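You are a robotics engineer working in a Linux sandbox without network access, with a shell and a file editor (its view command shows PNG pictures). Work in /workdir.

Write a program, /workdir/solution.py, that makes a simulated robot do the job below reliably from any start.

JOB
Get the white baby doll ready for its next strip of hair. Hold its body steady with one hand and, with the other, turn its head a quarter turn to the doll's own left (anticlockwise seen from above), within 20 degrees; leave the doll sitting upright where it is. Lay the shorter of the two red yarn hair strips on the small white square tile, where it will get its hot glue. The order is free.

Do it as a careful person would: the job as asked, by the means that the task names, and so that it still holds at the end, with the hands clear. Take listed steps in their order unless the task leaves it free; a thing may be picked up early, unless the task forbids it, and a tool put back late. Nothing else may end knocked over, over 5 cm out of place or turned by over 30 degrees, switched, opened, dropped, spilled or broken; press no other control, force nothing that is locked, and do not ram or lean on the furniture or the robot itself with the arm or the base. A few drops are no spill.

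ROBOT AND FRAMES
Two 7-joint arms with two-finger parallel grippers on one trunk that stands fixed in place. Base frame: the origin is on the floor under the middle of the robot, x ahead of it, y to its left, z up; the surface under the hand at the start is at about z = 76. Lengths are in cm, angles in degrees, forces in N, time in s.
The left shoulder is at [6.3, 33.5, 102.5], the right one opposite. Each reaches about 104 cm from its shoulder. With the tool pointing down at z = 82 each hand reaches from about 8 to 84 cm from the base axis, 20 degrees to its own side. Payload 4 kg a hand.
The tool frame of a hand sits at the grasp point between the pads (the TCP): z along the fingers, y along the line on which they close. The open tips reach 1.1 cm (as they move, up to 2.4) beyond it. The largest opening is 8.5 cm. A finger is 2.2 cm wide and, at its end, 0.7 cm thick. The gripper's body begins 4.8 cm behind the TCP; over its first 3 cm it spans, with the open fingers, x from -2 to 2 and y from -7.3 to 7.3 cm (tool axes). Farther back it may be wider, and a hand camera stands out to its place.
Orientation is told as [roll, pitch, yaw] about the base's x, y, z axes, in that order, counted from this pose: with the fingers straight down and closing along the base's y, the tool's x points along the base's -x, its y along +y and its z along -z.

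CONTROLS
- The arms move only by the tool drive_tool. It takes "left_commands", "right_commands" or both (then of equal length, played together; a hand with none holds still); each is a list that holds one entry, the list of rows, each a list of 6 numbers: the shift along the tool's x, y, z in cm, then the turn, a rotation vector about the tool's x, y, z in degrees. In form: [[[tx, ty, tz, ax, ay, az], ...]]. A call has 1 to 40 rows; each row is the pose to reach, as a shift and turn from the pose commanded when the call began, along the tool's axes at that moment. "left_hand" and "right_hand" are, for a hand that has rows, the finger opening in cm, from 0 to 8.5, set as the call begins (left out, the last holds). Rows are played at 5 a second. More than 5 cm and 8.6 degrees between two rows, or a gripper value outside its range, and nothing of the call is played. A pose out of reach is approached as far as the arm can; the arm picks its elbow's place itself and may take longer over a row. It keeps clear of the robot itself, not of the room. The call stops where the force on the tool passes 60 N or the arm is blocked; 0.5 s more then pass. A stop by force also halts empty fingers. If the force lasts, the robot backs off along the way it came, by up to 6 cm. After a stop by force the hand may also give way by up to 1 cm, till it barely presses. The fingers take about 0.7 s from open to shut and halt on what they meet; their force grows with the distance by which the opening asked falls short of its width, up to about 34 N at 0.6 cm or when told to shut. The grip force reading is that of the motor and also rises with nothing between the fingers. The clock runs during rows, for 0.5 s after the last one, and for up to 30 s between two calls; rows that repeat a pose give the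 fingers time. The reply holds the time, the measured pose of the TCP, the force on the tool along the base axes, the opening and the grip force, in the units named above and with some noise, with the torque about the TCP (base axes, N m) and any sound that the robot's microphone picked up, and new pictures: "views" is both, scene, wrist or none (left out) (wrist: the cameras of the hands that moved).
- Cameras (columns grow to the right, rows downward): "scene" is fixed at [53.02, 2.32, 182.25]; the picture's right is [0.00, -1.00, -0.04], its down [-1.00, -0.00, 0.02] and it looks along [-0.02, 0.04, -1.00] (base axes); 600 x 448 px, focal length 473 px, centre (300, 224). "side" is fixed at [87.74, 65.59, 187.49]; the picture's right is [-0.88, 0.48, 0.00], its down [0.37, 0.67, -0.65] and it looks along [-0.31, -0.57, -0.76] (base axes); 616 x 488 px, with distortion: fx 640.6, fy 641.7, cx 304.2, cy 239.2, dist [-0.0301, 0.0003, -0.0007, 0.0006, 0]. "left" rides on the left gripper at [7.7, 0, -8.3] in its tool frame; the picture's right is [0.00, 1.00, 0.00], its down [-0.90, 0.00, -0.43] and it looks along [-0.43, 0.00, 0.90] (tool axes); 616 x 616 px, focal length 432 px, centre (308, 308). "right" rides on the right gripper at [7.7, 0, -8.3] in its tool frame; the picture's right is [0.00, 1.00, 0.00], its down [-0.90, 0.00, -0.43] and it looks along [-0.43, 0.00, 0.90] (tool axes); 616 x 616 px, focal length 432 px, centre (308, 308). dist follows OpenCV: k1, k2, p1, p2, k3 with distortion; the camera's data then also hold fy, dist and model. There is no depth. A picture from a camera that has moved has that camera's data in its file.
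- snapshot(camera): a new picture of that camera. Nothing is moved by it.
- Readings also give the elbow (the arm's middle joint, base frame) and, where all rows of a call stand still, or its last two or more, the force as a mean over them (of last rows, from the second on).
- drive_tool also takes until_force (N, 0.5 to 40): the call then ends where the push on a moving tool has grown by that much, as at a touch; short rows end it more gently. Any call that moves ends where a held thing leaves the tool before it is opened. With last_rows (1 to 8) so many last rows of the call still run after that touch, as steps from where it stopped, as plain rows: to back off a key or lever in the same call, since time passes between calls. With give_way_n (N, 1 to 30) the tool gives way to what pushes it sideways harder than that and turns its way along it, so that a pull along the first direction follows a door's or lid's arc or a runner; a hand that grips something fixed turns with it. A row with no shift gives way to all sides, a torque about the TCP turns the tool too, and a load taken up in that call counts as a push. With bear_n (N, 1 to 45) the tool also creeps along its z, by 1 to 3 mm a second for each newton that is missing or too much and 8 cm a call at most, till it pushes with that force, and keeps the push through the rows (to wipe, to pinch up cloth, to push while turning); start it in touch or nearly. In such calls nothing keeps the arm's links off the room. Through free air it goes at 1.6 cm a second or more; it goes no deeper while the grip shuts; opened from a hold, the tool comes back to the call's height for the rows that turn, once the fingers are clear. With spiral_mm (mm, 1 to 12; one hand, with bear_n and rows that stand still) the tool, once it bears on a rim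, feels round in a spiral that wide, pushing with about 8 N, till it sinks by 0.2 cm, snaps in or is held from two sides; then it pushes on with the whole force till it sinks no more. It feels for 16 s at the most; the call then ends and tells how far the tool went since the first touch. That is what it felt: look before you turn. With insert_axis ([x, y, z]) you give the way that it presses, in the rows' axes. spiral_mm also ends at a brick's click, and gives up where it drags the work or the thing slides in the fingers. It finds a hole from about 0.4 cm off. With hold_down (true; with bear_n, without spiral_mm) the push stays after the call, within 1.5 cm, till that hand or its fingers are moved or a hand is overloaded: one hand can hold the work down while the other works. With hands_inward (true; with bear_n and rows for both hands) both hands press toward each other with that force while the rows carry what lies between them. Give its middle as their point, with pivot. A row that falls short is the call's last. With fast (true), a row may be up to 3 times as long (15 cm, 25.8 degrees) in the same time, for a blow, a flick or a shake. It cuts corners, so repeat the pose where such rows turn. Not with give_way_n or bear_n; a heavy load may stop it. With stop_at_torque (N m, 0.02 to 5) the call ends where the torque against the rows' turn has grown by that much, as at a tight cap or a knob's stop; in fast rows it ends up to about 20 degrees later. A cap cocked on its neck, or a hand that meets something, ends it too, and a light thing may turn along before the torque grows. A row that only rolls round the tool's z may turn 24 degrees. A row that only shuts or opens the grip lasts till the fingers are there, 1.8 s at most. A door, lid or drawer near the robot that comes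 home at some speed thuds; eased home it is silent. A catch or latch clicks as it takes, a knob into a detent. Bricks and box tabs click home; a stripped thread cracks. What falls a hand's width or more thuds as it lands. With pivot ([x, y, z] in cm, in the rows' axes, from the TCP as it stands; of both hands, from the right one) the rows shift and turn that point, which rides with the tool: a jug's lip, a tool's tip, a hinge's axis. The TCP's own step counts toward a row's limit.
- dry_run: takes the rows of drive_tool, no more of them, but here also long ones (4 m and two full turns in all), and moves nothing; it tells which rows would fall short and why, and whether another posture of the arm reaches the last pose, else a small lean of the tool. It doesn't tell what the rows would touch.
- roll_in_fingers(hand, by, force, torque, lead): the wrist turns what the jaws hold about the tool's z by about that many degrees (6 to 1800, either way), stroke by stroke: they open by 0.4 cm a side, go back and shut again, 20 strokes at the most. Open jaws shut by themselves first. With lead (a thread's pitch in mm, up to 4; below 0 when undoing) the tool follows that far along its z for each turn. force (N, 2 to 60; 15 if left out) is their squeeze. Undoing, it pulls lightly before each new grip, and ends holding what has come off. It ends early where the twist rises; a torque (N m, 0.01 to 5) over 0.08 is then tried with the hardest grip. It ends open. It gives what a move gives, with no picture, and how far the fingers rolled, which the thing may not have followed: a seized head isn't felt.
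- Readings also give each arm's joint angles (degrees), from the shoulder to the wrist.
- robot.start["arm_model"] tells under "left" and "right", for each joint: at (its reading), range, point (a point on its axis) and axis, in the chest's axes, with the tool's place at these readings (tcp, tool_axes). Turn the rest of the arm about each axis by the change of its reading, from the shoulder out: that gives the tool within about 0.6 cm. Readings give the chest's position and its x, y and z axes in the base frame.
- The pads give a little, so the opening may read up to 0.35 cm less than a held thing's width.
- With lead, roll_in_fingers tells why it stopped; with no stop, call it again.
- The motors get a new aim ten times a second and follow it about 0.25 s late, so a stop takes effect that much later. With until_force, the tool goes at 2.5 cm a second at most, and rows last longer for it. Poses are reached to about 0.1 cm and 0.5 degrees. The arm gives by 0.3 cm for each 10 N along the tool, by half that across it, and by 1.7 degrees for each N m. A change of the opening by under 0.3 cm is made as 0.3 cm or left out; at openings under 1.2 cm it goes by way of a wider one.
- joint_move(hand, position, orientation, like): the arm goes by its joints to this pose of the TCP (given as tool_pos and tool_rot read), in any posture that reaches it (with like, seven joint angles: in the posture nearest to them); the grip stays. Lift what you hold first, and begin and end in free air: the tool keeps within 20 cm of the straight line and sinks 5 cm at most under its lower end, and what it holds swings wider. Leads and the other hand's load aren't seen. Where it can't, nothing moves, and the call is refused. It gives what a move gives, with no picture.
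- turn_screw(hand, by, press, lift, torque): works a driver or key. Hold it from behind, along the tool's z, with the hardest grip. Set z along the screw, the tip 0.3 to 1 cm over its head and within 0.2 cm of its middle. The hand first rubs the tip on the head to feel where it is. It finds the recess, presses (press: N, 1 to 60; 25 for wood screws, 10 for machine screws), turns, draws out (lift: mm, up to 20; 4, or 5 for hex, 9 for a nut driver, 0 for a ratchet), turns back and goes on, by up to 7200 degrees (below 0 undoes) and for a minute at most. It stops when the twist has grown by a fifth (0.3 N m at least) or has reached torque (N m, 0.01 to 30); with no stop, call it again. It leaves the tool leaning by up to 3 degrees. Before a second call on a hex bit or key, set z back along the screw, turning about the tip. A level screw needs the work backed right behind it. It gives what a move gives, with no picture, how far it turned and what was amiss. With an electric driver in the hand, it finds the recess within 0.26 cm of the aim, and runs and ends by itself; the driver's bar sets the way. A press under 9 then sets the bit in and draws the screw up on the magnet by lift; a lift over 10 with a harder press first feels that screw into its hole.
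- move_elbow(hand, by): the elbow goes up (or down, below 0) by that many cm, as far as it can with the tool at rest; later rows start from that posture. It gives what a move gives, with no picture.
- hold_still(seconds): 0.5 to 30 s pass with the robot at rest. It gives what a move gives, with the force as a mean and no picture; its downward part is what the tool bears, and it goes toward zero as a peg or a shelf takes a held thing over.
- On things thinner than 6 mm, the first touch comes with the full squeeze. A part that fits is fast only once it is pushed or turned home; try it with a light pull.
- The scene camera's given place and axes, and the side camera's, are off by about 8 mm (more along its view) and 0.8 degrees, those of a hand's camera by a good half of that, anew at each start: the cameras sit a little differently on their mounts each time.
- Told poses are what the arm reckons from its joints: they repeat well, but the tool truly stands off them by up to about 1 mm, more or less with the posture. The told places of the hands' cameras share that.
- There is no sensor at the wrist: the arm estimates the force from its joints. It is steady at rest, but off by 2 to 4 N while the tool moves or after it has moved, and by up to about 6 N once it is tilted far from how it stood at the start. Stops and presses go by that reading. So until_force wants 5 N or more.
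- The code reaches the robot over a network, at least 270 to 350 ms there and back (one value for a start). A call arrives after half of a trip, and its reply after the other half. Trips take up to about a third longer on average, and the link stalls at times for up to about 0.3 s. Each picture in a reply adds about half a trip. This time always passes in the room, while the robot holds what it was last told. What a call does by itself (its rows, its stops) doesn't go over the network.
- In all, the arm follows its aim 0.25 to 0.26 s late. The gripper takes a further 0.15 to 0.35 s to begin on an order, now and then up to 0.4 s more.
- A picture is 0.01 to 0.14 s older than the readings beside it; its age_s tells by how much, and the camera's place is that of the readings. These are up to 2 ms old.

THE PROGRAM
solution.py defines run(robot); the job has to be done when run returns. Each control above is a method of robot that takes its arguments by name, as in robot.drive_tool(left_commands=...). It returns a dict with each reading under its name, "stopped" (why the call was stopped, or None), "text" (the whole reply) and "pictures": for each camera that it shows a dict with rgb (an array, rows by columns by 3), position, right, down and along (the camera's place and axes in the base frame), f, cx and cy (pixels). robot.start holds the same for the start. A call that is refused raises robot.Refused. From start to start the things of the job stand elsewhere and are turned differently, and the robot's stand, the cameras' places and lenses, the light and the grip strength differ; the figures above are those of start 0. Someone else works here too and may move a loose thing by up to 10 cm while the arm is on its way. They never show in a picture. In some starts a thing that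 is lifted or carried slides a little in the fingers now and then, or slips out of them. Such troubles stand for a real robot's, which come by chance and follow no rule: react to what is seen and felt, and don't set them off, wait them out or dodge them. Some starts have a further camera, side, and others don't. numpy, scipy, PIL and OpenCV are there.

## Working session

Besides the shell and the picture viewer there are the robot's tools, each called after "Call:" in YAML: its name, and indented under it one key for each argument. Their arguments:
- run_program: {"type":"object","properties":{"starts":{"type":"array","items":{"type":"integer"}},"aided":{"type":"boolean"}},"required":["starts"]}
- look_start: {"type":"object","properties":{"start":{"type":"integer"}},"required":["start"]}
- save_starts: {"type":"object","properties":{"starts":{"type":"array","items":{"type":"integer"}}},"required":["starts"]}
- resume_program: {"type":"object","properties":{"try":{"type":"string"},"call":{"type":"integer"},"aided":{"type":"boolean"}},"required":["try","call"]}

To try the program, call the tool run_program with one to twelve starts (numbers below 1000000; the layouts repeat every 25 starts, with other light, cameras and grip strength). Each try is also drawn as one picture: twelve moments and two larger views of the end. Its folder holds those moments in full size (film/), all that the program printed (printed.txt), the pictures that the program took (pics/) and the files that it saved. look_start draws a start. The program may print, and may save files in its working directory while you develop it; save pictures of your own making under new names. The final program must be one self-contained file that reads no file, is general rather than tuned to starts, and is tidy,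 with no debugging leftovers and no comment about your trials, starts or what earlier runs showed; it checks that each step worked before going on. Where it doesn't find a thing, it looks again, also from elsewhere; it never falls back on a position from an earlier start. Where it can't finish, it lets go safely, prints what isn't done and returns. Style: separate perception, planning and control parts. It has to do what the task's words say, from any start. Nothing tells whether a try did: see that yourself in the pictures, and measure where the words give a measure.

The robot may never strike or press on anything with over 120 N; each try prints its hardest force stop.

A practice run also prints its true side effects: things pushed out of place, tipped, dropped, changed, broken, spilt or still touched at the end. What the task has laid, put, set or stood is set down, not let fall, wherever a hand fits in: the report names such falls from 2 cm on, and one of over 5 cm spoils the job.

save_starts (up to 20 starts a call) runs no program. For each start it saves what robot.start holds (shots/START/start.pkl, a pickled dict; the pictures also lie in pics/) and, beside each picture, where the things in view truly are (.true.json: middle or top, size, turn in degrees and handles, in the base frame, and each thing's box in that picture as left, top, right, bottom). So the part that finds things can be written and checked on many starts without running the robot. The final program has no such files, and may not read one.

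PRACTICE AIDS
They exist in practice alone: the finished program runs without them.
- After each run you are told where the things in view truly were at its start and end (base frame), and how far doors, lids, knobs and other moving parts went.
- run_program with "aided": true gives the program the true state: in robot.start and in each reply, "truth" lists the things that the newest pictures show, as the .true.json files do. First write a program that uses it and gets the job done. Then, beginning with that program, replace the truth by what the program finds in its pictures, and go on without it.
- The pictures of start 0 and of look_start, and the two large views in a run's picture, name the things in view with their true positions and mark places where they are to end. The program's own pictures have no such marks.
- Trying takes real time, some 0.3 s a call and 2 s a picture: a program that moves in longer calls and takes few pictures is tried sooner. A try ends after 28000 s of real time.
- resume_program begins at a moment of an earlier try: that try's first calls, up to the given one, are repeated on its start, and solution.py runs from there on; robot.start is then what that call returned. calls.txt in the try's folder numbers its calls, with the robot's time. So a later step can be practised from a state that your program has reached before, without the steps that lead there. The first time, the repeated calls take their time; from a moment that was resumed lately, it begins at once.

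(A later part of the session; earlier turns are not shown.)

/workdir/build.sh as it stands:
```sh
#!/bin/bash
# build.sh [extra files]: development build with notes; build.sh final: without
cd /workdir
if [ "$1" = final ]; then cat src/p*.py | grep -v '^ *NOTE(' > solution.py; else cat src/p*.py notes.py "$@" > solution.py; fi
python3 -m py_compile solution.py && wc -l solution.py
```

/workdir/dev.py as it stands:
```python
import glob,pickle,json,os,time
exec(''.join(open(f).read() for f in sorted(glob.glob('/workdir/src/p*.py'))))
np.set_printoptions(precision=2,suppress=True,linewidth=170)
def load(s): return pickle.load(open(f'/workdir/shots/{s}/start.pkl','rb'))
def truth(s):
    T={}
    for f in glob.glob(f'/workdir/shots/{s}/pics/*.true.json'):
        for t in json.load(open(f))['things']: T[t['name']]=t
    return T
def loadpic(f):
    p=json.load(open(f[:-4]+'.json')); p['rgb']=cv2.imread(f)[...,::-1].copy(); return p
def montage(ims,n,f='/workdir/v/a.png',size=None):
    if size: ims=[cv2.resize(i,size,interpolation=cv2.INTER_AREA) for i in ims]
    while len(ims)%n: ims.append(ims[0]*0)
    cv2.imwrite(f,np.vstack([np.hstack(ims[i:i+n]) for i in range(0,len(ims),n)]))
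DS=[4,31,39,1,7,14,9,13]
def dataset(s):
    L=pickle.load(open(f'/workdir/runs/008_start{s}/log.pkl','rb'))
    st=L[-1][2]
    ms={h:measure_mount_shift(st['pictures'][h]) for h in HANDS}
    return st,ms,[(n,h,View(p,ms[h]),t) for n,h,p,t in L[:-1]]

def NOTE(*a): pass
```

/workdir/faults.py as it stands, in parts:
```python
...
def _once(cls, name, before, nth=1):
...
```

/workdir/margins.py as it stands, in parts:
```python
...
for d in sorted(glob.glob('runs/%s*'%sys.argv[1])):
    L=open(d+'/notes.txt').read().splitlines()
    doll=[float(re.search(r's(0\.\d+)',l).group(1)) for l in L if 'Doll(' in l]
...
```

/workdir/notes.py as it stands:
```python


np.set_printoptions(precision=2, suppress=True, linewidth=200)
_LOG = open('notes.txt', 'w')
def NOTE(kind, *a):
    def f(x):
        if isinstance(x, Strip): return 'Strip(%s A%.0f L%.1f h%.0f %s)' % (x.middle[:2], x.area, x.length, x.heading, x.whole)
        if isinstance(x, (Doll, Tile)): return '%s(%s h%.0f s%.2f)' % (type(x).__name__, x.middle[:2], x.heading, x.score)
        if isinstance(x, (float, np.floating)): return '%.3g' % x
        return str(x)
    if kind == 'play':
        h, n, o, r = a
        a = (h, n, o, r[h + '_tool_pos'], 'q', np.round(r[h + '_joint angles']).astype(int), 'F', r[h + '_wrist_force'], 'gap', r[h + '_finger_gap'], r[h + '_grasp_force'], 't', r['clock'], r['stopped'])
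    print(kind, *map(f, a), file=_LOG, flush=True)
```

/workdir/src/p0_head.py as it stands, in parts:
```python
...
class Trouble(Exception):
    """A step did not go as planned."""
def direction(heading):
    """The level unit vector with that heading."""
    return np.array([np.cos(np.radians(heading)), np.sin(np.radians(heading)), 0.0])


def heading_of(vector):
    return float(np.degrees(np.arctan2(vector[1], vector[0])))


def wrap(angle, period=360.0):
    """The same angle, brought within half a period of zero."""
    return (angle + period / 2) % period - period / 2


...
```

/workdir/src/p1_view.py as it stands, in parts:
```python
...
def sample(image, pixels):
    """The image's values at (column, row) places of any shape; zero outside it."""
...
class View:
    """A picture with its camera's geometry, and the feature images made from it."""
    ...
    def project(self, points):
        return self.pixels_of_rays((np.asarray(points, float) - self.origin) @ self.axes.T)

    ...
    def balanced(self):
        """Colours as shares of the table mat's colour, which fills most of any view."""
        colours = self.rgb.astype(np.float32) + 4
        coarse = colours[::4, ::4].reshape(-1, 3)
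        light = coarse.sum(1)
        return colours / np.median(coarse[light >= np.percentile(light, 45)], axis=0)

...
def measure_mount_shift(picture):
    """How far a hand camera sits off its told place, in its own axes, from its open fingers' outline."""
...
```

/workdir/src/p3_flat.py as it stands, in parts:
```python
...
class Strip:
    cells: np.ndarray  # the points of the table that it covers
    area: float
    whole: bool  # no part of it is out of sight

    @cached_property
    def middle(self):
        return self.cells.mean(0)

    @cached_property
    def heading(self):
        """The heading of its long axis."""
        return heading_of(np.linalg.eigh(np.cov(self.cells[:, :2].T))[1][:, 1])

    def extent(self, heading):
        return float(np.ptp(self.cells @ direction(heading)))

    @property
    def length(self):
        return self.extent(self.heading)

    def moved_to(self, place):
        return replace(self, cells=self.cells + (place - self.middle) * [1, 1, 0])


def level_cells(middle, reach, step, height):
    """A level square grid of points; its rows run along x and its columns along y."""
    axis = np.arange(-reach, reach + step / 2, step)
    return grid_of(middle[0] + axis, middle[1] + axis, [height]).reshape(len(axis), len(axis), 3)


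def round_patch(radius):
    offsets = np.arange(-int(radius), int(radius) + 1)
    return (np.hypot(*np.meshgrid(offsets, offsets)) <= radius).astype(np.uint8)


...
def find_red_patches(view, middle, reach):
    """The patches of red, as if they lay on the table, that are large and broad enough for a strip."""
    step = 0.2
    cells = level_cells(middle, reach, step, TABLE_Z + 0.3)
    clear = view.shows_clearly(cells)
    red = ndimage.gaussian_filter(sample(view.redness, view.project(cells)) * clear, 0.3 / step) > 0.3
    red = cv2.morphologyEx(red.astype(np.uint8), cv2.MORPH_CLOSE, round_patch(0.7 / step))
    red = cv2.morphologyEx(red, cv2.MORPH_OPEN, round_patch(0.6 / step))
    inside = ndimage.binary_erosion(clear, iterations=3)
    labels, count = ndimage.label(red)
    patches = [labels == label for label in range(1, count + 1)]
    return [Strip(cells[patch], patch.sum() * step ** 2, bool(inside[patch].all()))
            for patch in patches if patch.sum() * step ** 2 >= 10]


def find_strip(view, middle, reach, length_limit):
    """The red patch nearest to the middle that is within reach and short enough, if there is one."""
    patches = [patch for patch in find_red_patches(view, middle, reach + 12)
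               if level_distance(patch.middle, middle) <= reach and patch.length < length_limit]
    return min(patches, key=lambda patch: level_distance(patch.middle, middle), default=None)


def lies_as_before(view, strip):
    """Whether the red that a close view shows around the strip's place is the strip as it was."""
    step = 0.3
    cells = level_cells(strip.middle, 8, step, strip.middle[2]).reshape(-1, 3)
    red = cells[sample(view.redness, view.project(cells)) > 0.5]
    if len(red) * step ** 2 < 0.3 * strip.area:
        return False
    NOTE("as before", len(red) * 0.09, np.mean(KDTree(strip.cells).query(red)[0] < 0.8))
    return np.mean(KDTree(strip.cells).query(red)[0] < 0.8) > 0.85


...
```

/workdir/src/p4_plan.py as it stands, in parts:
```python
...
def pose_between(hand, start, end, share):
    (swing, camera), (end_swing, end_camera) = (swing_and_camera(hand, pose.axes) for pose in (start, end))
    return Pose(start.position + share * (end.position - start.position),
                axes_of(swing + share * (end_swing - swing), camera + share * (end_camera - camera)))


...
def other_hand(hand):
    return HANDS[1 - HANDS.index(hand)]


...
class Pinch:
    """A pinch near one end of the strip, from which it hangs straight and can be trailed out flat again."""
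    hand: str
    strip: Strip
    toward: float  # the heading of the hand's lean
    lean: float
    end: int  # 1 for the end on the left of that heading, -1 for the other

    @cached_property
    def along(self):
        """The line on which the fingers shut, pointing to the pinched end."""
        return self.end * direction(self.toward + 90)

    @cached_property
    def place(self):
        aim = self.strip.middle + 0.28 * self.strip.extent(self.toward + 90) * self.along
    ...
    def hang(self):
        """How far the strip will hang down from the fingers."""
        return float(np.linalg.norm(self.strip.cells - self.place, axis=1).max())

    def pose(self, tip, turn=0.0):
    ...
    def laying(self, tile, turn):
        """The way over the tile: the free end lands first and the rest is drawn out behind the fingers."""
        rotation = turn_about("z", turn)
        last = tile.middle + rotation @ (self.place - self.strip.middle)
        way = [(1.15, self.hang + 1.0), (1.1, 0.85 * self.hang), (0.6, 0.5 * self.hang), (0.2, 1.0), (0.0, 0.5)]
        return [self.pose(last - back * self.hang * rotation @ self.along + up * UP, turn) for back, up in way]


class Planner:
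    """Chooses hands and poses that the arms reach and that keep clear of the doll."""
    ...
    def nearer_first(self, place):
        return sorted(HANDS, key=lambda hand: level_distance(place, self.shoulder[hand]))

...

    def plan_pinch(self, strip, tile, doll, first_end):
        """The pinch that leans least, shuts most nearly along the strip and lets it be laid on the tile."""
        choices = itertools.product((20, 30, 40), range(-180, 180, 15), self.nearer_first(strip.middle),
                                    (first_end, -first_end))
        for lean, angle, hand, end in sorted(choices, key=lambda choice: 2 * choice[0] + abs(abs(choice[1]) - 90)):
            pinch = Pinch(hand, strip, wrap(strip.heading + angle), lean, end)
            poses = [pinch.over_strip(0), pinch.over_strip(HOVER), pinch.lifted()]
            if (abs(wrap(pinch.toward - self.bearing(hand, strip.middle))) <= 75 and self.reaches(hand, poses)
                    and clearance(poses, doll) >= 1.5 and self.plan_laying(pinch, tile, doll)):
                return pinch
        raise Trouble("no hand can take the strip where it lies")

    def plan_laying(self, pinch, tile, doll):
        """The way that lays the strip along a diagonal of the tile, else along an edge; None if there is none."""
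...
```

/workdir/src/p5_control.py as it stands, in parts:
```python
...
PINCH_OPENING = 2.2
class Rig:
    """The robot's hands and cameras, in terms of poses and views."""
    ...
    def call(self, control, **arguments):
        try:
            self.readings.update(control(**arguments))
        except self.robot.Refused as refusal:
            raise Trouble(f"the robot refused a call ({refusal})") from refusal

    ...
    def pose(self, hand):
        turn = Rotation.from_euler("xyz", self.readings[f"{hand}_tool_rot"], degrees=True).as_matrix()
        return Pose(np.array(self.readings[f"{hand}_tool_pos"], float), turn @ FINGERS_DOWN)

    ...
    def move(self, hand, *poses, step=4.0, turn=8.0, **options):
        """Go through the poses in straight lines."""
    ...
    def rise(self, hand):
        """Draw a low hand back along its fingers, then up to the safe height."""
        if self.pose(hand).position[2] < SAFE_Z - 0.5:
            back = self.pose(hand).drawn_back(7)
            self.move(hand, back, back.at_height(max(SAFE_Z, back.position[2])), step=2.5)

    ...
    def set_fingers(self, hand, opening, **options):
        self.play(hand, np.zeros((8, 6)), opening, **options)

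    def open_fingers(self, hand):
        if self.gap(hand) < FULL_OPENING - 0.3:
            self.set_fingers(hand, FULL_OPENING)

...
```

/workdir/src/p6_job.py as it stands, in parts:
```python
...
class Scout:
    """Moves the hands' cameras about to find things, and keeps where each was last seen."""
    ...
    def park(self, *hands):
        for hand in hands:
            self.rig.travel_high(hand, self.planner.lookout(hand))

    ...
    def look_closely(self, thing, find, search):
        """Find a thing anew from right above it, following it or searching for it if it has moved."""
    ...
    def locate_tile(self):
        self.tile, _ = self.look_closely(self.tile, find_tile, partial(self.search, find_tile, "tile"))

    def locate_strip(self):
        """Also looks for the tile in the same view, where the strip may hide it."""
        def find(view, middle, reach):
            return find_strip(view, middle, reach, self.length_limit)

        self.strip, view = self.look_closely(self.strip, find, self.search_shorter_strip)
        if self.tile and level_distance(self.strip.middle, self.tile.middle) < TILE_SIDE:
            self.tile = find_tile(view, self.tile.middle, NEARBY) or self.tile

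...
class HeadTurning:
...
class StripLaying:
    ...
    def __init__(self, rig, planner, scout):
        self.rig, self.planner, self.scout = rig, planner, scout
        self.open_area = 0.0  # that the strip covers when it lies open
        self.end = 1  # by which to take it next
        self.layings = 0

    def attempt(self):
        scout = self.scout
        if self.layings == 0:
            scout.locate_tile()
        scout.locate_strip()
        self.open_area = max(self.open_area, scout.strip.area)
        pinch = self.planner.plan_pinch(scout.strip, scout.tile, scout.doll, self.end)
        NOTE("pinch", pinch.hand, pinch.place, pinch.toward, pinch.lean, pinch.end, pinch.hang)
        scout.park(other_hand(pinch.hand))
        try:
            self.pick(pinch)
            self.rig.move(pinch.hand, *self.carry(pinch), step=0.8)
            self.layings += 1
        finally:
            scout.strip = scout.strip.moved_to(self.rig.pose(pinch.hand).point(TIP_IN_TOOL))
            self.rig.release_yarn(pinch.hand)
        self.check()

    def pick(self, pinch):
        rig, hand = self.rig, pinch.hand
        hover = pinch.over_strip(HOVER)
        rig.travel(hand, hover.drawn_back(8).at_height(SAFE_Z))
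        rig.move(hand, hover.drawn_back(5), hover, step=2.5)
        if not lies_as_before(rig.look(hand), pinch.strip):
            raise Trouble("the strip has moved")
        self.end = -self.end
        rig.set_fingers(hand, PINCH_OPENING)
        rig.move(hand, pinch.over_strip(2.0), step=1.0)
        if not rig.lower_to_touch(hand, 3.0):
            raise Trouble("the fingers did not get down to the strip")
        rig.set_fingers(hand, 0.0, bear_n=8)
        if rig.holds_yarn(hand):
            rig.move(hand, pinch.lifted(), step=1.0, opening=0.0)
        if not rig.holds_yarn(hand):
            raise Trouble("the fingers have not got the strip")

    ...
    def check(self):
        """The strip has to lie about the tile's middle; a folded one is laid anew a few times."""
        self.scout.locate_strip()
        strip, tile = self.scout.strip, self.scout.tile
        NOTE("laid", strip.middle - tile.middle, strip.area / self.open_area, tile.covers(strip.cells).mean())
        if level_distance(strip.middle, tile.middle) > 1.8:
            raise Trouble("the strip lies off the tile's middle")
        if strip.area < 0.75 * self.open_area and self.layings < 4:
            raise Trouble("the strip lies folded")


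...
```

View /workdir/v/a.png

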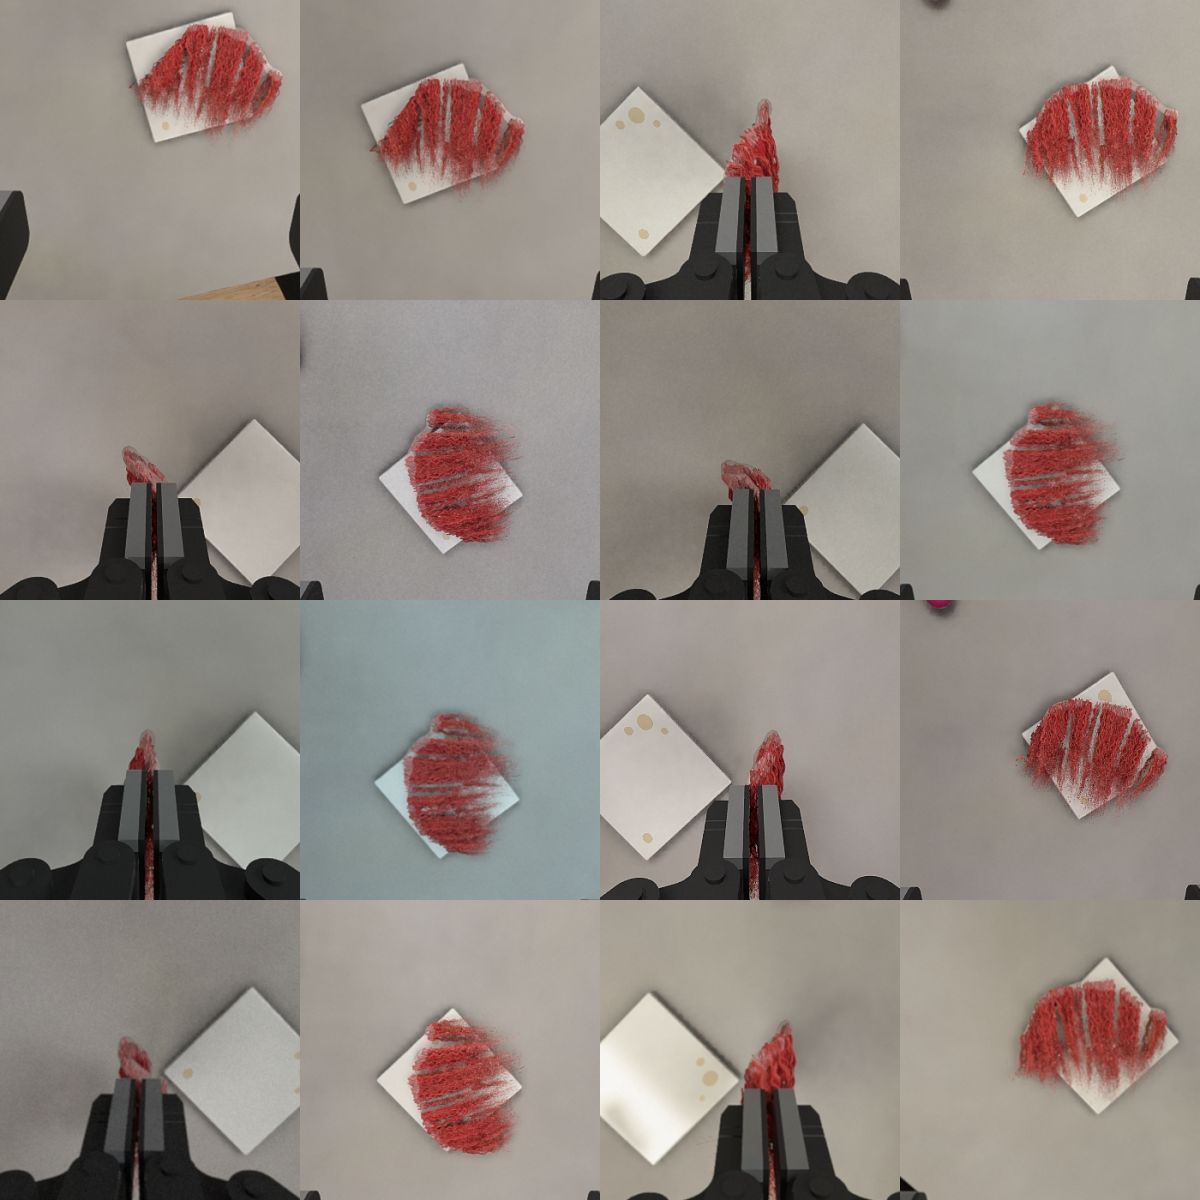

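```bash
cd /workdir; cat > f2.py <<'E'


def _truth(rig):
    rig.call(rig.robot.snapshot, camera='scene')
    return [t for t in rig.readings.get('truth', []) if 'yarn hair' in t['name']]
def run(robot):
    planner = Planner(robot.start); rig = Rig(robot, planner); scout = Scout(rig, planner)
    job = StripLaying(rig, planner, scout)
    rng = np.random.default_rng(int(robot.start['left_tool_pos'][0] * 100))
    scout.locate_tile(); scout.locate_strip()
    pinch = planner.plan_pinch(scout.strip, scout.tile, scout.doll, 1); h = pinch.hand
    scout.park(other_hand(h)); job.pick(pinch)
    way = planner.plan_laying(pinch, scout.tile, scout.doll)
    a = rig.pose(h); share = rng.uniform(0.0, 0.3)
    rig.move(h, pose_between(h, a, way[0], share), step=2.0)
    rig.move(h, pose_between(h, a, way[0], share + 0.45), step=2.0, opening=2.5)
    rig.open_fingers(h); rig.rise(h)
    scout.strip = None; scout.locate_strip()
    print('dropped', scout.strip.area, scout.strip.length)
E
./build.sh f2.py
```

```text
1153 solution.py
```

Call:
run_program:
  starts: [107,109,112,114]
  aided: true

```text
start 107: the program ran to its end; ended at 63 s after 25 calls; force stops 0; side effects: none; picture: runs/014_start107/film.png
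truly, at the start (base frame, cm): baby doll middle [63.8, 0.0, 79.5], turned -90.0 degrees; doll head middle [64.0, 0.0, 86.0], turned to -0.0 degrees (shut 0.0, open 90.0); yarn hair strip middle [85.3, 13.7, 76.1], its own corners [[84.2, 19.2, 76.1], [82.0, 10.7, 76.1], [88.5, 11.0, 76.1], [89.0, 16.7, 76.1]], 100% lying open; drip tile middle [50.0, 18.0, 76.3], turned -90.0 degrees; doll right arm middle [65.6, -3.5, 80.5], turned to -0.0 degrees (shut 0.0, open 60.0); doll left arm middle [65.6, 3.5, 80.5], turned to -0.0 degrees (shut 0.0, open 60.0); doll right leg middle [66.9, -2.5, 77.1], turned to -0.0 degrees (shut 0.0, open 80.0); display base middle [65.0, -33.5, 76.6], turned -90.0 degrees; doll left leg middle [66.9, 2.5, 77.1], turned to -0.0 degrees (shut 0.0, open 80.0); moss bag middle [72.9, -21.0, 77.0]
truly, at the end (base frame, cm): baby doll middle [63.8, 0.0, 79.5], turned -90.0 degrees; doll head middle [64.0, 0.0, 86.0], turned to -0.0 degrees (shut 0.0, open 90.0); yarn hair strip middle [72.7, 14.8, 76.4], its own corners [[70.1, 18.5, 76.5], [71.9, 15.1, 76.1], [75.5, 11.3, 77.0], [75.2, 16.7, 76.1]], 71% lying open; drip tile middle [50.0, 18.0, 76.3], turned -90.0 degrees; silicone finger cap middle [64.8, 20.8, 76.7], turned 161.0 degrees; silicone finger cap middle [70.0, 22.3, 76.7], turned -137.0 degrees; doll left arm middle [65.6, 3.5, 80.5], turned to -0.0 degrees (shut 0.0, open 60.0); doll left leg middle [66.9, 2.5, 77.1], turned to -0.0 degrees (shut 0.0, open 80.0); silicone finger cap middle [73.0, 30.1, 76.7], turned -161.0 degrees; yarn end middle [81.2, 24.0, 76.1], its own corners [[80.2, 25.8, 76.1], [81.6, 21.9, 76.1], [81.9, 22.0, 76.1], [81.3, 24.7, 76.1]], 100% lying open; doll right arm middle [65.6, -3.5,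 80.5], turned to -0.0 degrees (shut 0.0, open 60.0); doll right leg middle [66.9, -2.5, 77.1], turned to -0.0 degrees (shut 0.0, open 80.0); glue gun trigger middle [76.3, 35.0, 77.7], turned to -0.0 degrees (shut 0.0, open 17.0); glue gun stand middle [83.7, 32.5, 77.7], turned to 0.0 degrees (shut 70.0, open 0.0); round paintbrush middle [86.0, 29.1, 76.3], turned -12.0 degrees; hot glue gun middle [77.9, 34.2, 77.7], turned -30.0 degrees
truly, parts that move: doll head turns from 0 (shut) to 90 (open) degrees: -0 at the start, -0 to -0 on the way, -0 at the end; doll right arm turns from 0 (shut) to 60 (open) degrees: -0 at the start, -0 to -0 on the way, -0 at the end; doll left arm turns from 0 (shut) to 60 (open) degrees: -0 at the start, -0 to -0 on the way, -0 at the end; doll right leg turns from 0 (shut) to 80 (open) degrees: -0 at the start, -0 to -0 on the way, -0 at the end; doll left leg turns from 0 (shut) to 80 (open) degrees: -0 at the start, -0 to -0 on the way, -0 at the end; glue gun trigger turns from 0 (shut) to 17 (open) degrees: -0 at the start, -0 to -0 on the way, -0 at the end; glue gun switch slides from 0 (shut) to 8 (open) mm: 8 at the start, 8 to 8 on the way, 8 at the end; loaded glue stick slides from 0 (shut) to 110 (open) mm: 0 at the start, 0 to 0 on the way, 0 at the end
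dropped 37.080000000000005 8.39953771944014

start 109: the program ran to its end; ended at 63 s after 26 calls; force stops 0; side effects: none; picture: runs/014_start109/film.png
truly, at the start (base frame, cm): baby doll middle [58.8, -15.0, 79.5], turned -90.0 degrees; doll head middle [59.0, -15.0, 86.0], turned to -0.0 degrees (shut 0.0, open 90.0); yarn hair strip middle [80.3, -1.4, 76.1], its own corners [[79.2, 4.2, 76.1], [77.0, -4.3, 76.1], [83.5, -4.0, 76.1], [84.0, 1.7, 76.1]], 100% lying open; drip tile middle [45.0, 3.0, 76.3], turned -90.0 degrees; silicone finger cap middle [59.8, 5.7, 76.7], turned 161.0 degrees; silicone finger cap middle [65.0, 7.3, 76.7], turned -137.0 degrees; silicone finger cap middle [68.0, 15.1, 76.7], turned -161.0 degrees; doll left arm middle [60.6, -11.5, 80.5], turned to -0.0 degrees (shut 0.0, open 60.0); glue gun trigger middle [71.3, 19.9, 77.7], turned to -0.0 degrees (shut 0.0, open 17.0); glue gun switch middle [72.3, 24.4, 79.5], slid to 0.8 (shut 0.0, open 0.8); loaded glue stick middle [68.3, 28.6, 77.7], slid to 0.0 (shut 0.0, open 11.0)
truly, at the end (base frame, cm): baby doll middle [58.8, -15.0, 79.5], turned -90.0 degrees; doll head middle [59.0, -15.0, 86.0], turned to -0.0 degrees (shut 0.0, open 90.0); yarn hair strip middle [76.0, 0.6, 76.3], its own corners [[73.0, 0.3, 76.1], [73.4, -0.1, 76.3], [79.7, -0.4, 76.4], [78.4, -0.6, 76.1]], 62% lying open; drip tile middle [45.0, 3.0, 76.3], turned -90.0 degrees; silicone finger cap middle [65.0, 7.3, 76.7], turned -137.0 degrees; yarn end middle [76.2, 9.0, 76.1], its own corners [[75.2, 10.8, 76.1], [76.6, 6.9, 76.1], [76.9, 7.0, 76.1], [76.3, 9.7, 76.1]], 100% lying open; silicone finger cap middle [59.8, 5.7, 76.7], turned 161.0 degrees; silicone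 finger cap middle [68.0, 15.1, 76.7], turned -161.0 degrees; round paintbrush middle [81.0, 14.1, 76.3], turned -12.0 degrees; glue gun stand middle [78.7, 17.5, 77.7], turned to 0.0 degrees (shut 70.0, open 0.0); yarn end middle [79.1, 15.9, 76.4], its own corners [[78.5, 17.3, 76.1], [78.3, 14.3, 76.9], [79.7, 15.2, 76.4], [79.6, 16.9, 76.1]], 100% lying open; doll left arm middle [60.6, -11.5, 80.5], turned to -0.0 degrees (shut 0.0, open 60.0); glue gun trigger middle [71.3, 19.9, 77.7], turned to -0.0 degrees (shut 0.0, open 17.0); doll left leg middle [61.9, -12.5, 77.1], turned to -0.0 degrees (shut 0.0, open 80.0); glue trimming middle [85.6, -9.9, 76.1], its own corners [[81.4, -10.1, 76.1], [81.3, -10.5, 76.1], [89.5, -9.7, 76.1], [88.5, -9.1, 76.1]], 100% lying open; hot glue gun middle [72.9, 19.2, 77.7], turned -30.0 degrees
truly, parts that move: doll head turns from 0 (shut) to 90 (open) degrees: -0 at the start, -0 to -0 on the way, -0 at the end; doll left arm turns from 0 (shut) to 60 (open) degrees: -0 at the start, -0 to -0 on the way, -0 at the end; glue gun trigger turns from 0 (shut) to 17 (open) degrees: -0 at the start, -0 to -0 on the way, -0 at the end; glue gun switch slides from 0 (shut) to 8 (open) mm: 8 at the start, 8 to 8 on the way, 8 at the end; loaded glue stick slides from 0 (shut) to 110 (open) mm: 0 at the start, 0 to 0 on the way, 0 at the end; doll right arm turns from 0 (shut) to 60 (open) degrees: -0 at the start, -0 to -0 on the way, -0 at the end; doll right leg turns from 0 (shut) to 80 (open) degrees: -0 at the start, -0 to -0 on the way, -0 at the end; doll left leg turns from 0 (shut) to 80 (open) degrees: -0 at the start, -0 to -0 on the way, -0 at the end
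dropped 30.560000000000006 6.829214282897766

start 112: the program ran to its end; ended at 69 s after 26 calls; force stops 0; side effects: none; picture: runs/014_start112/film.png
truly, at the start (base frame, cm): baby doll middle [53.8, -10.0, 79.5], turned -90.0 degrees; doll head middle [54.0, -10.0, 86.0], turned to -0.0 degrees (shut 0.0, open 90.0); yarn hair strip middle [75.3, 3.6, 76.1], its own corners [[74.2, 9.2, 76.1], [72.0, 0.7, 76.1], [78.5, 1.0, 76.1], [79.0, 6.7, 76.1]], 100% lying open; drip tile middle [40.0, 8.0, 76.3], turned -90.0 degrees; silicone finger cap middle [54.8, 10.7, 76.7], turned 161.0 degrees; doll right arm middle [55.6, -13.5, 80.5], turned to -0.0 degrees (shut 0.0, open 60.0); silicone finger cap middle [60.0, 12.3, 76.7], turned -137.0 degrees; doll left arm middle [55.6, -6.5, 80.5], turned to -0.0 degrees (shut 0.0, open 60.0); silicone finger cap middle [63.0, 20.1, 76.7], turned -161.0 degrees; doll right leg middle [56.9, -12.6, 77.1], turned to -0.0 degrees (shut 0.0, open 80.0); glue gun trigger middle [66.3, 24.9, 77.7], turned to -0.0 degrees (shut 0.0, open 17.0); doll left leg middle [56.9, -7.5, 77.1], turned to -0.0 degrees (shut 0.0, open 80.0); glue gun switch middle [67.3, 29.4, 79.5], slid to 0.8 (shut 0.0, open 0.8); hot glue gun middle [67.9, 24.2, 77.7], turned -30.0 degrees; loaded glue stick middle [63.3, 33.6, 77.7], slid to 0.0 (shut 0.0, open 11.0); moss bag middle [62.9, -31.0, 77.0]
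truly, at the end (base frame, cm): baby doll middle [53.8, -10.0, 79.5], turned -90.0 degrees; doll head middle [54.0, -10.0, 86.0], turned to -0.0 degrees (shut 0.0, open 90.0); yarn hair strip middle [71.1, 4.2, 76.3], its own corners [[69.5, 8.1, 76.9], [69.1, 4.5, 76.1], [74.0, 0.4, 76.4], [74.0, 5.9, 76.7]], 74% lying open; drip tile middle [40.0, 8.0, 76.3], turned -90.0 degrees; silicone finger cap middle [60.0, 12.3, 76.7], turned -137.0 degrees; yarn end middle [71.2, 14.0, 76.1], its own corners [[70.2, 15.8, 76.1], [71.6, 11.9, 76.1], [71.9, 12.0, 76.1], [71.3, 14.7, 76.1]], 100% lying open; doll left arm middle [55.6, -6.5, 80.5], turned to -0.0 degrees (shut 0.0, open 60.0); silicone finger cap middle [54.8, 10.7, 76.7], turned 161.0 degrees; silicone finger cap middle [63.0, 20.1, 76.7], turned -161.0 degrees; round paintbrush middle [76.0, 19.1, 76.3], turned -12.0 degrees; doll left leg middle [56.9, -7.5, 77.1], turned to -0.0 degrees (shut 0.0, open 80.0); yarn end middle [74.1, 20.9, 76.4], its own corners [[73.5, 22.3, 76.1], [73.3, 19.3, 76.9], [74.7, 20.2, 76.4], [74.6, 21.9, 76.1]], 100% lying open; glue gun stand middle [73.7, 22.5, 77.7], turned to 0.0 degrees (shut 70.0, open 0.0); glue trimming middle [80.6, -4.9, 76.1], its own corners [[76.4, -5.1, 76.1], [76.3, -5.5, 76.1], [84.5, -4.7, 76.1], [83.5, -4.1, 76.1]], 100% lying open; glue gun trigger middle [66.3, 24.9, 77.7], turned to -0.0 degrees (shut 0.0, open 17.0); doll right arm middle [55.6, -13.5, 80.5], turned to -0.0 degrees (shut 0.0, open 60.0)
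truly, parts that move: doll head turns from 0 (shut) to 90 (open) degrees: -0 at the start, -0 to -0 on the way, -0 at the end; doll right arm turns from 0 (shut) to 60 (open) degrees: -0 at the start, -0 to -0 on the way, -0 at the end; doll left arm turns from 0 (shut) to 60 (open) degrees: -0 at the start, -0 to -0 on the way, -0 at the end; doll right leg turns from 0 (shut) to 80 (open) degrees: -0 at the start, -0 to -0 on the way, -0 at the end; glue gun trigger turns from 0 (shut) to 17 (open) degrees: -0 at the start, -0 to -0 on the way, -0 at the end; doll left leg turns from 0 (shut) to 80 (open) degrees: -0 at the start, -0 to -0 on the way, -0 at the end; glue gun switch slides from 0 (shut) to 8 (open) mm: 8 at the start, 8 to 8 on the way, 8 at the end; loaded glue stick slides from 0 (shut) to 110 (open) mm: 0 at the start, 0 to 0 on the way, 0 at the end
dropped 37.36000000000001 7.984671896325072

start 114: the program ran to its end; ended at 76 s after 27 calls; force stops 0; side effects: none; picture: runs/014_start114/film.png
truly, at the start (base frame, cm): baby doll middle [53.8, -20.0, 79.5], turned -90.0 degrees; doll head middle [54.0, -20.0, 86.0], turned to -0.0 degrees (shut 0.0, open 90.0); yarn hair strip middle [75.3, -6.4, 76.1], its own corners [[74.2, -0.8, 76.1], [72.0, -9.3, 76.1], [78.5, -9.0, 76.1], [79.0, -3.3, 76.1]], 100% lying open; drip tile middle [40.0, -2.0, 76.3], turned -90.0 degrees; doll right arm middle [55.6, -23.5, 80.5], turned to -0.0 degrees (shut 0.0, open 60.0); doll left arm middle [55.6, -16.5, 80.5], turned to -0.0 degrees (shut 0.0, open 60.0); doll right leg middle [56.9, -22.6, 77.1], turned to -0.0 degrees (shut 0.0, open 80.0); moss bag middle [62.9, -41.0, 77.0]; display base middle [55.0, -53.5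, 76.6], turned -90.0 degrees; doll left leg middle [56.9, -17.5, 77.1], turned to -0.0 degrees (shut 0.0, open 80.0)
truly, at the end (base frame, cm): baby doll middle [53.8, -20.0, 79.5], turned -90.0 degrees; doll head middle [54.0, -20.0, 86.0], turned to -0.0 degrees (shut 0.0, open 90.0); yarn hair strip middle [70.6, -7.0, 76.3], its own corners [[66.3, -5.6, 76.1], [70.6, -5.2, 76.1], [74.3, -9.3, 76.3], [69.1, -10.2, 76.7]], 81% lying open; drip tile middle [40.0, -2.0, 76.3], turned -90.0 degrees; doll left arm middle [55.6, -16.5, 80.5], turned to -0.0 degrees (shut 0.0, open 60.0); doll left leg middle [56.9, -17.5, 77.1], turned to -0.0 degrees (shut 0.0, open 80.0); silicone finger cap middle [60.0, 2.3, 76.7], turned -137.0 degrees; yarn end middle [71.2, 4.0, 76.1], its own corners [[70.2, 5.8, 76.1], [71.6, 1.9, 76.1], [71.9, 2.0, 76.1], [71.3, 4.7, 76.1]], 100% lying open; doll right arm middle [55.6, -23.5, 80.5], turned to -0.0 degrees (shut 0.0, open 60.0); silicone finger cap middle [54.8, 0.7, 76.7], turned 161.0 degrees; glue trimming middle [80.6, -14.9, 76.1], its own corners [[76.4, -15.1, 76.1], [76.3, -15.5, 76.1], [84.5, -14.7, 76.1], [83.5, -14.1, 76.1]], 100% lying open; doll right leg middle [56.9, -22.6, 77.1], turned to -0.0 degrees (shut 0.0, open 80.0); glue trimming middle [85.1, -13.8, 76.1], its own corners [[84.9, -13.6, 76.1], [84.2, -14.0, 76.1], [85.9, -13.9, 76.1], [85.9, -13.6, 76.1]], 100% lying open; silicone finger cap middle [63.0, 10.1, 76.7], turned -161.0 degrees; round paintbrush middle [76.0, 9.1, 76.3], turned -12.0 degrees; yarn end middle [74.1, 10.9, 76.4], its own corners [[73.5, 12.3, 76.1], [73.3, 9.3, 76.9], [74.7, 10.2, 76.4], [74.6, 11.9, 76.1]], 100% lying open
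truly, parts that move: doll head turns from 0 (shut) to 90 (open) degrees: -0 at the start, -0 to -0 on the way, -0 at the end; doll right arm turns from 0 (shut) to 60 (open) degrees: -0 at the start, -0 to -0 on the way, -0 at the end; doll left arm turns from 0 (shut) to 60 (open) degrees: -0 at the start, -0 to -0 on the way, -0 at the end; doll right leg turns from 0 (shut) to 80 (open) degrees: -0 at the start, -0 to -0 on the way, -0 at the end; doll left leg turns from 0 (shut) to 80 (open) degrees: -0 at the start, -0 to -0 on the way, -0 at the end; glue gun switch slides from 0 (shut) to 8 (open) mm: 8 at the start, 8 to 8 on the way, 8 at the end; loaded glue stick slides from 0 (shut) to 110 (open) mm: 0 at the start, 0 to 0 on the way, 0 at the end; glue gun trigger turns from 0 (shut) to 17 (open) degrees: -0 at the start, -0 to -0 on the way, -0 at the end
dropped 34.760000000000005 7.48342586817536
```

```bash
cd /workdir; cat > t13.py <<'E'
from dev import *
import sys
ims=[]
for d in sorted(glob.glob('runs/%s*'%sys.argv[1])):
    f=sorted(glob.glob(d+'/pics/*.png'))[-1]; h=f.split('_')[-1][:-4]
    v=View(loadpic(f),measure_mount_shift(loadpic(d+f'/pics/000_{h}.png')))
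    s=find_strip(v,v.origin,25,15)
    g=level_cells(s.middle,7,0.04,76.3)[::-1,::-1]
    im=sample(v.rgb,v.project(g))[...,::-1].copy()
    j=f[:-4]+'.true.json'
    ims.append(im)
    print(d,s.middle,s.area,s.heading, open(d+'/calls.txt').read().splitlines()[-9:])
montage(ims,4)
E
python3 t13.py 014 | cut -c1-900
```

```text
runs/014_start107 [72.77 14.76 76.3 ] 36.68000000000001 121.98698590195755 ['17 48.6 s drive_tool', '18 51.4 s drive_tool', '19 54.8 s drive_tool', '20 56.4 s drive_tool', '21 58.6 s drive_tool', '22 58.9 s snapshot', '23 59.4 s snapshot', '24 62.0 s drive_tool', '25 62.3 s snapshot']
runs/014_start109 [76.51  1.13 76.3 ] 30.560000000000006 172.3369763900713 ['18 48.2 s drive_tool', '19 51.4 s drive_tool', '20 53.0 s drive_tool', '21 56.1 s drive_tool', '22 58.6 s joint_move', '23 58.9 s snapshot', '24 59.3 s snapshot', '25 62.6 s drive_tool', '26 62.9 s snapshot']
runs/014_start112 [71.34  4.16 76.3 ] 37.28000000000001 118.13475234349643 ['18 53.8 s drive_tool', '19 56.7 s drive_tool', '20 60.2 s drive_tool', '21 61.8 s drive_tool', '22 64.5 s drive_tool', '23 64.8 s snapshot', '24 65.4 s snapshot', '25 68.5 s drive_tool', '26 68.9 s snapshot']
runs/014_start114 [70.68 -7.45 76.3 ] 34.56000000000001 176.59994564964748 ['19 60.5 s drive_tool', '20 63.0 s drive_tool', '21 66.5 s drive_tool', '22 68.2 s drive_tool', '23 71.6 s drive_tool', '24 72.0 s snapshot', '25 72.6 s snapshot', '26 75.6 s drive_tool', '27 75.9 s snapshot']
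```

View /workdir/v/a.png

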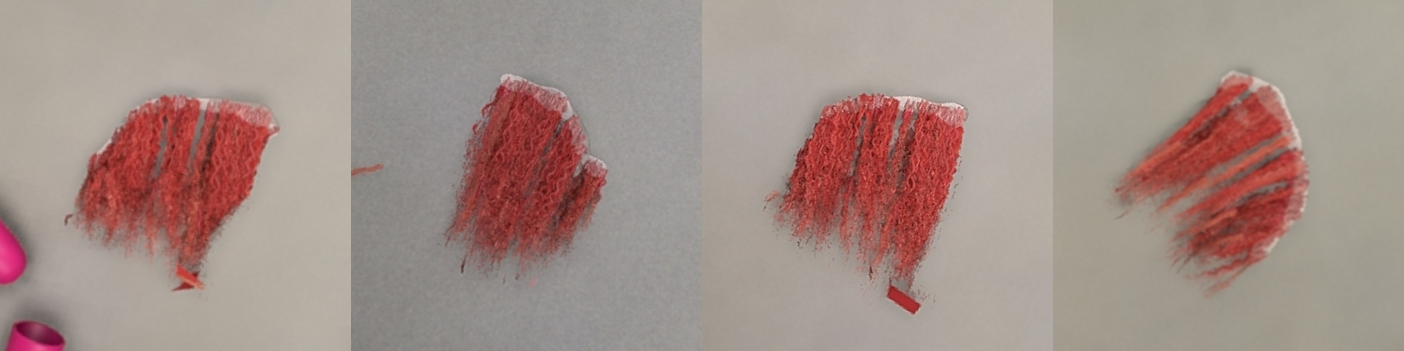

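```bash
cd /workdir; cat > t14.py <<'E'
from dev import *
import sys
def strands(view, strip):
    cells = level_cells(strip.middle, 2.2, 0.06, strip.middle[2])
    shade = np.log(sample(view.balanced.mean(2), view.project(cells)) + 0.1)
    slopes = np.reshape(np.gradient(ndimage.gaussian_filter(shade, 1.5)), (2, -1))
    slopes /= np.linalg.norm(slopes, axis=0) + 0.01
    w,v=np.linalg.eigh(slopes @ slopes.T)
    heading=heading_of(v[:, 1])
    a=strip.cells@direction(heading)
    n=(np.sum(a>a.max()-1.5),np.sum(a<a.min()+1.5))
    return wrap(heading+180*(n[0]>n[1])), w[1]/w[0], sorted(n)
ims=[]
fs=[sorted(glob.glob(d+'/pics/*.png'))[-1] for d in sorted(glob.glob('runs/014*')+glob.glob('runs/013*'))]
fs+=['runs/012_start103/pics/%s.png'%n for n in '115_right 121_right 173_left 227_right 253_right 257_right'.split()]
for d in sorted(glob.glob('runs/013*')):
    L=open(d+'/notes.txt').read().splitlines()
    p=sorted(glob.glob(d+'/pics/*.png')); fs.append(p[-4])
for f in fs:
    d=os.path.dirname(f); h=f.split('_')[-1][:-4]
    v=View(loadpic(f),measure_mount_shift(loadpic(d+f'/000_{h}.png')))
    s=find_strip(v,v.origin,25,15)
    if s is None: continue
    g=level_cells(s.middle,7,0.07,76.3)[::-1,::-1]
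    im=sample(v.rgb,v.project(g))[...,::-1].copy()
    hd,q,n=strands(v,s)
    e=direction(hd); cv2.arrowedLine(im,(100,100),(int(100-70*e[1]),int(100-70*e[0])),(0,255,0),2)
    cv2.putText(im,'%.0f %.1f %d/%d'%(wrap(hd-s.heading,180),q,*n),(3,15),0,0.5,(255,0,0),1)
    ims.append(im)
montage(ims,7)
E
python3 t14.py
```

```text
(no output)
```

View /workdir/v/a.png

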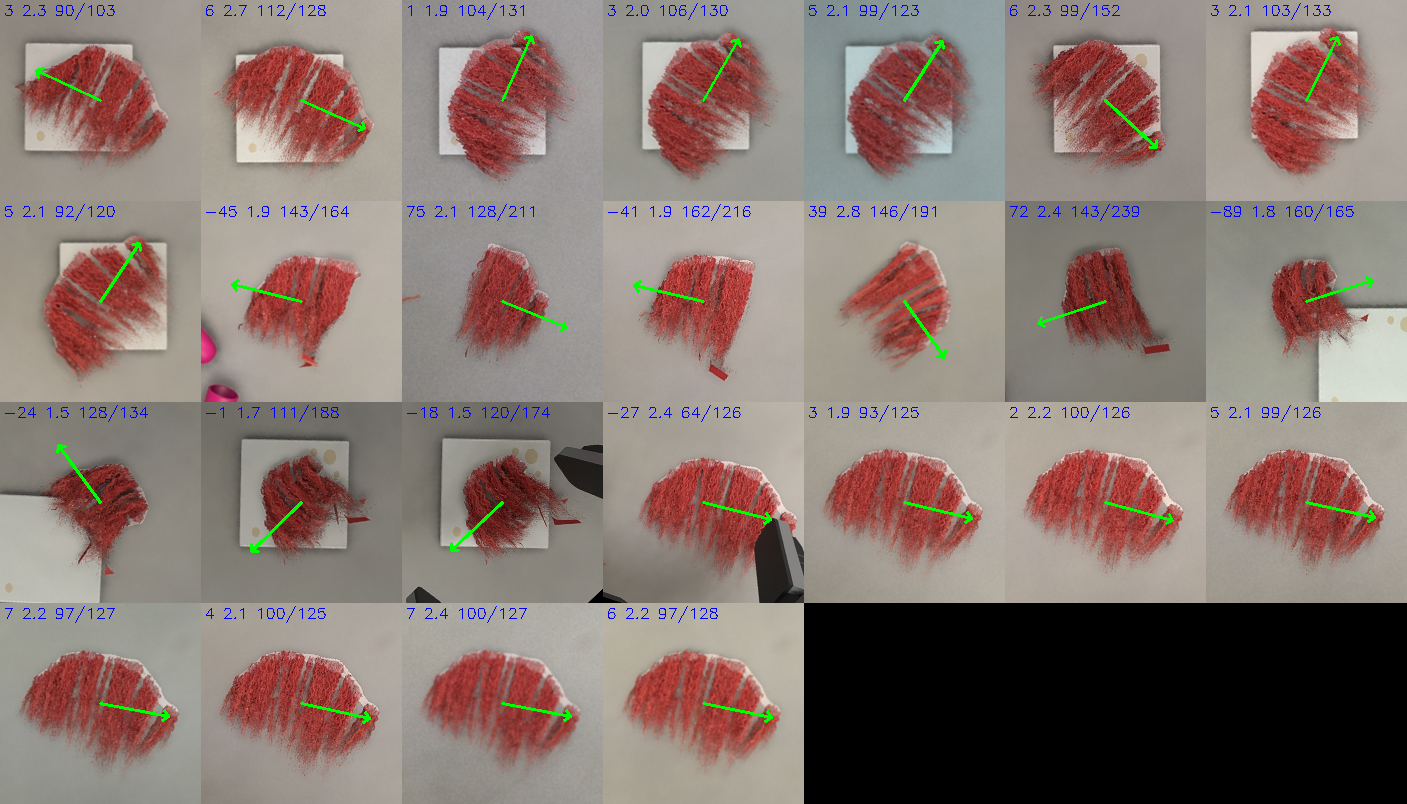

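```bash
cd /workdir; python3 - <<'E'
def sub(p,*pairs):
    s=open(p).read()
    for a,b in pairs:
        assert s.count(a)==1,(p,a)
        s=s.replace(a,b)
    open(p,'w').write(s)
sub('src/p3_flat.py',
('''    area: float
    whole: bool''','''    area: float
    heading: float  # along its length
    whole: bool'''),
('''    @cached_property
    def heading(self):
        """The heading of its long axis."""
        return heading_of(np.linalg.eigh(np.cov(self.cells[:, :2].T))[1][:, 1])

''',''),
('''def round_patch(radius):''','''def main_heading(spread):
    """The heading of the longest axis of a level 2 by 2 spread."""
    return heading_of(np.linalg.eigh(spread)[1][:, 1])


def round_patch(radius):'''),
('''    return [Strip(cells[patch], patch.sum() * step ** 2, bool(inside[patch].all()))
            for patch in patches if patch.sum() * step ** 2 >= 10]
''','''    return [Strip(cells[patch], patch.sum() * step ** 2, main_heading(np.cov(cells[patch][:, :2].T)),
                  bool(inside[patch].all())) for patch in patches if patch.sum() * step ** 2 >= 10]
'''),
('''def lies_as_before(view, strip):''','''def headed_by_strands(view, strip):
    """The strip with its heading across the strands, toward its narrower end.

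    That holds for a folded strip too: it folds along its strands, and the fold is its wider end.
    """
    cells = level_cells(strip.middle, 2.2, 0.06, strip.middle[2])
    shade = np.log(sample(view.balanced.mean(2), view.project(cells)) + 0.1)
    slopes = np.reshape(np.gradient(ndimage.gaussian_filter(shade, 1.5)), (2, -1))
    slopes /= np.linalg.norm(slopes, axis=0) + 0.01
    heading = main_heading(slopes @ slopes.T)
    along = strip.cells @ direction(heading)
    wider_ahead = np.sum(along > along.max() - 1.5) > np.sum(along < along.min() + 1.5)
    return replace(strip, heading=wrap(heading + 180 * wider_ahead))


def lies_as_before(view, strip):'''))
sub('src/p4_plan.py',
('''    end: int  # 1 for the end on the left of that heading, -1 for the other
''','''    end: int  # 1 for the end that the strip's heading points to, -1 for the other
    slack: float  # how much longer the strip gets if it falls open
'''),
('''        return self.end * direction(self.toward + 90)
''','''        line = direction(self.toward + 90)
        return line * np.copysign(1, self.end * line @ direction(self.strip.heading))
'''),
('''        return float(np.linalg.norm(self.strip.cells - self.place, axis=1).max())
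''','''        return float(np.linalg.norm(self.strip.cells - self.place, axis=1).max()) + self.slack
'''),
('''        last = tile.middle + rotation @ (self.place - self.strip.middle)
''','''        last = tile.middle + rotation @ (self.place - self.strip.middle + self.slack / 2 * self.along)
'''),
('''    def plan_pinch(self, strip, tile, doll, first_end):
        """The pinch that leans least, shuts most nearly along the strip and lets it be laid on the tile."""
        choices = itertools.product((20, 30, 40), range(-180, 180, 15), self.nearer_first(strip.middle),
                                    (first_end, -first_end))
        for lean, angle, hand, end in sorted(choices, key=lambda choice: 2 * choice[0] + abs(abs(choice[1]) - 90)):
            pinch = Pinch(hand, strip, wrap(strip.heading + angle), lean, end)
''','''    def plan_pinch(self, strip, tile, doll, best_end, slack):
        """The pinch that leans least, shuts most nearly along the strip and lets it be laid on the tile."""
        def cost(choice):
            lean, angle, _, end = choice
            return 2 * lean + abs(abs(angle) - 90) + (end != best_end) * (1 + 30 * slack)

        choices = itertools.product((20, 30, 40), range(-180, 180, 15), self.nearer_first(strip.middle), (1, -1))
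        for lean, angle, hand, end in sorted(choices, key=cost):
            pinch = Pinch(hand, strip, wrap(strip.heading + angle), lean, end, slack)
'''))
sub('src/p6_job.py',
('''        self.strip, view = self.look_closely(self.strip, find, self.search_shorter_strip)
''','''        strip, view = self.look_closely(self.strip, find, self.search_shorter_strip)
        self.strip = headed_by_strands(view, strip)
'''),
('''        self.open_area = 0.0  # that the strip covers when it lies open
        self.end = 1  # by which to take it next
        self.layings = 0
''','''        self.open_strip = None  # as it looked before it was touched
        self.end = 1  # by which to take it
        self.layings = 0

    def needs_unfolding(self):
        """A folded strip is given a few layings to fall open; after those it is taken as it is."""
        return self.scout.strip.area < 0.8 * self.open_strip.area and self.layings < 3
'''),
('''        self.open_area = max(self.open_area, scout.strip.area)
        pinch = self.planner.plan_pinch(scout.strip, scout.tile, scout.doll, self.end)
''','''        self.open_strip = self.open_strip or scout.strip
        slack = max(self.open_strip.length - scout.strip.length, 0.0) if self.needs_unfolding() else 0.0
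        pinch = self.planner.plan_pinch(scout.strip, scout.tile, scout.doll, self.end, slack)
'''),
('''        self.end = -self.end
        rig.set_fingers(hand, PINCH_OPENING)''','''        rig.set_fingers(hand, PINCH_OPENING)'''),
('''            raise Trouble("the fingers have not got the strip")''','''            self.end = -self.end
            raise Trouble("the fingers have not got the strip")'''),
('strip.area / self.open_area, tile','strip.area / self.open_strip.area, tile'),
('''        if strip.area < 0.75 * self.open_area and self.layings < 4:
''','''        if self.needs_unfolding():
'''),
('''; a folded one is laid anew a few times."""''',''', and open."""'''),
('pinch.end, pinch.hang)','pinch.end, pinch.hang, pinch.slack)'))
E
cat > f3.py <<'E'


def _moving_drop(self, pinch):
    rig, h = self.rig, pinch.hand
    rng = np.random.default_rng(int(rig.robot.start['left_tool_pos'][0] * 100))
    way = self.planner.plan_laying(pinch, self.scout.tile, self.scout.doll)
    a = rig.pose(h); share = rng.uniform(0.0, 0.55)
    rig.move(h, pose_between(h, a, way[0], share), step=2.0)
    rig.move(h, pose_between(h, a, way[0], share + 0.45), step=2.0, opening=2.5)
    rig.set_fingers(h, 0.0)
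    print('FAULT dropped at', round(share, 2))
_once(StripLaying, 'carry', _moving_drop)
HeadTurning.attempt = lambda self: None
E
./build.sh faults.py f3.py
```

```text
1206 solution.py
```

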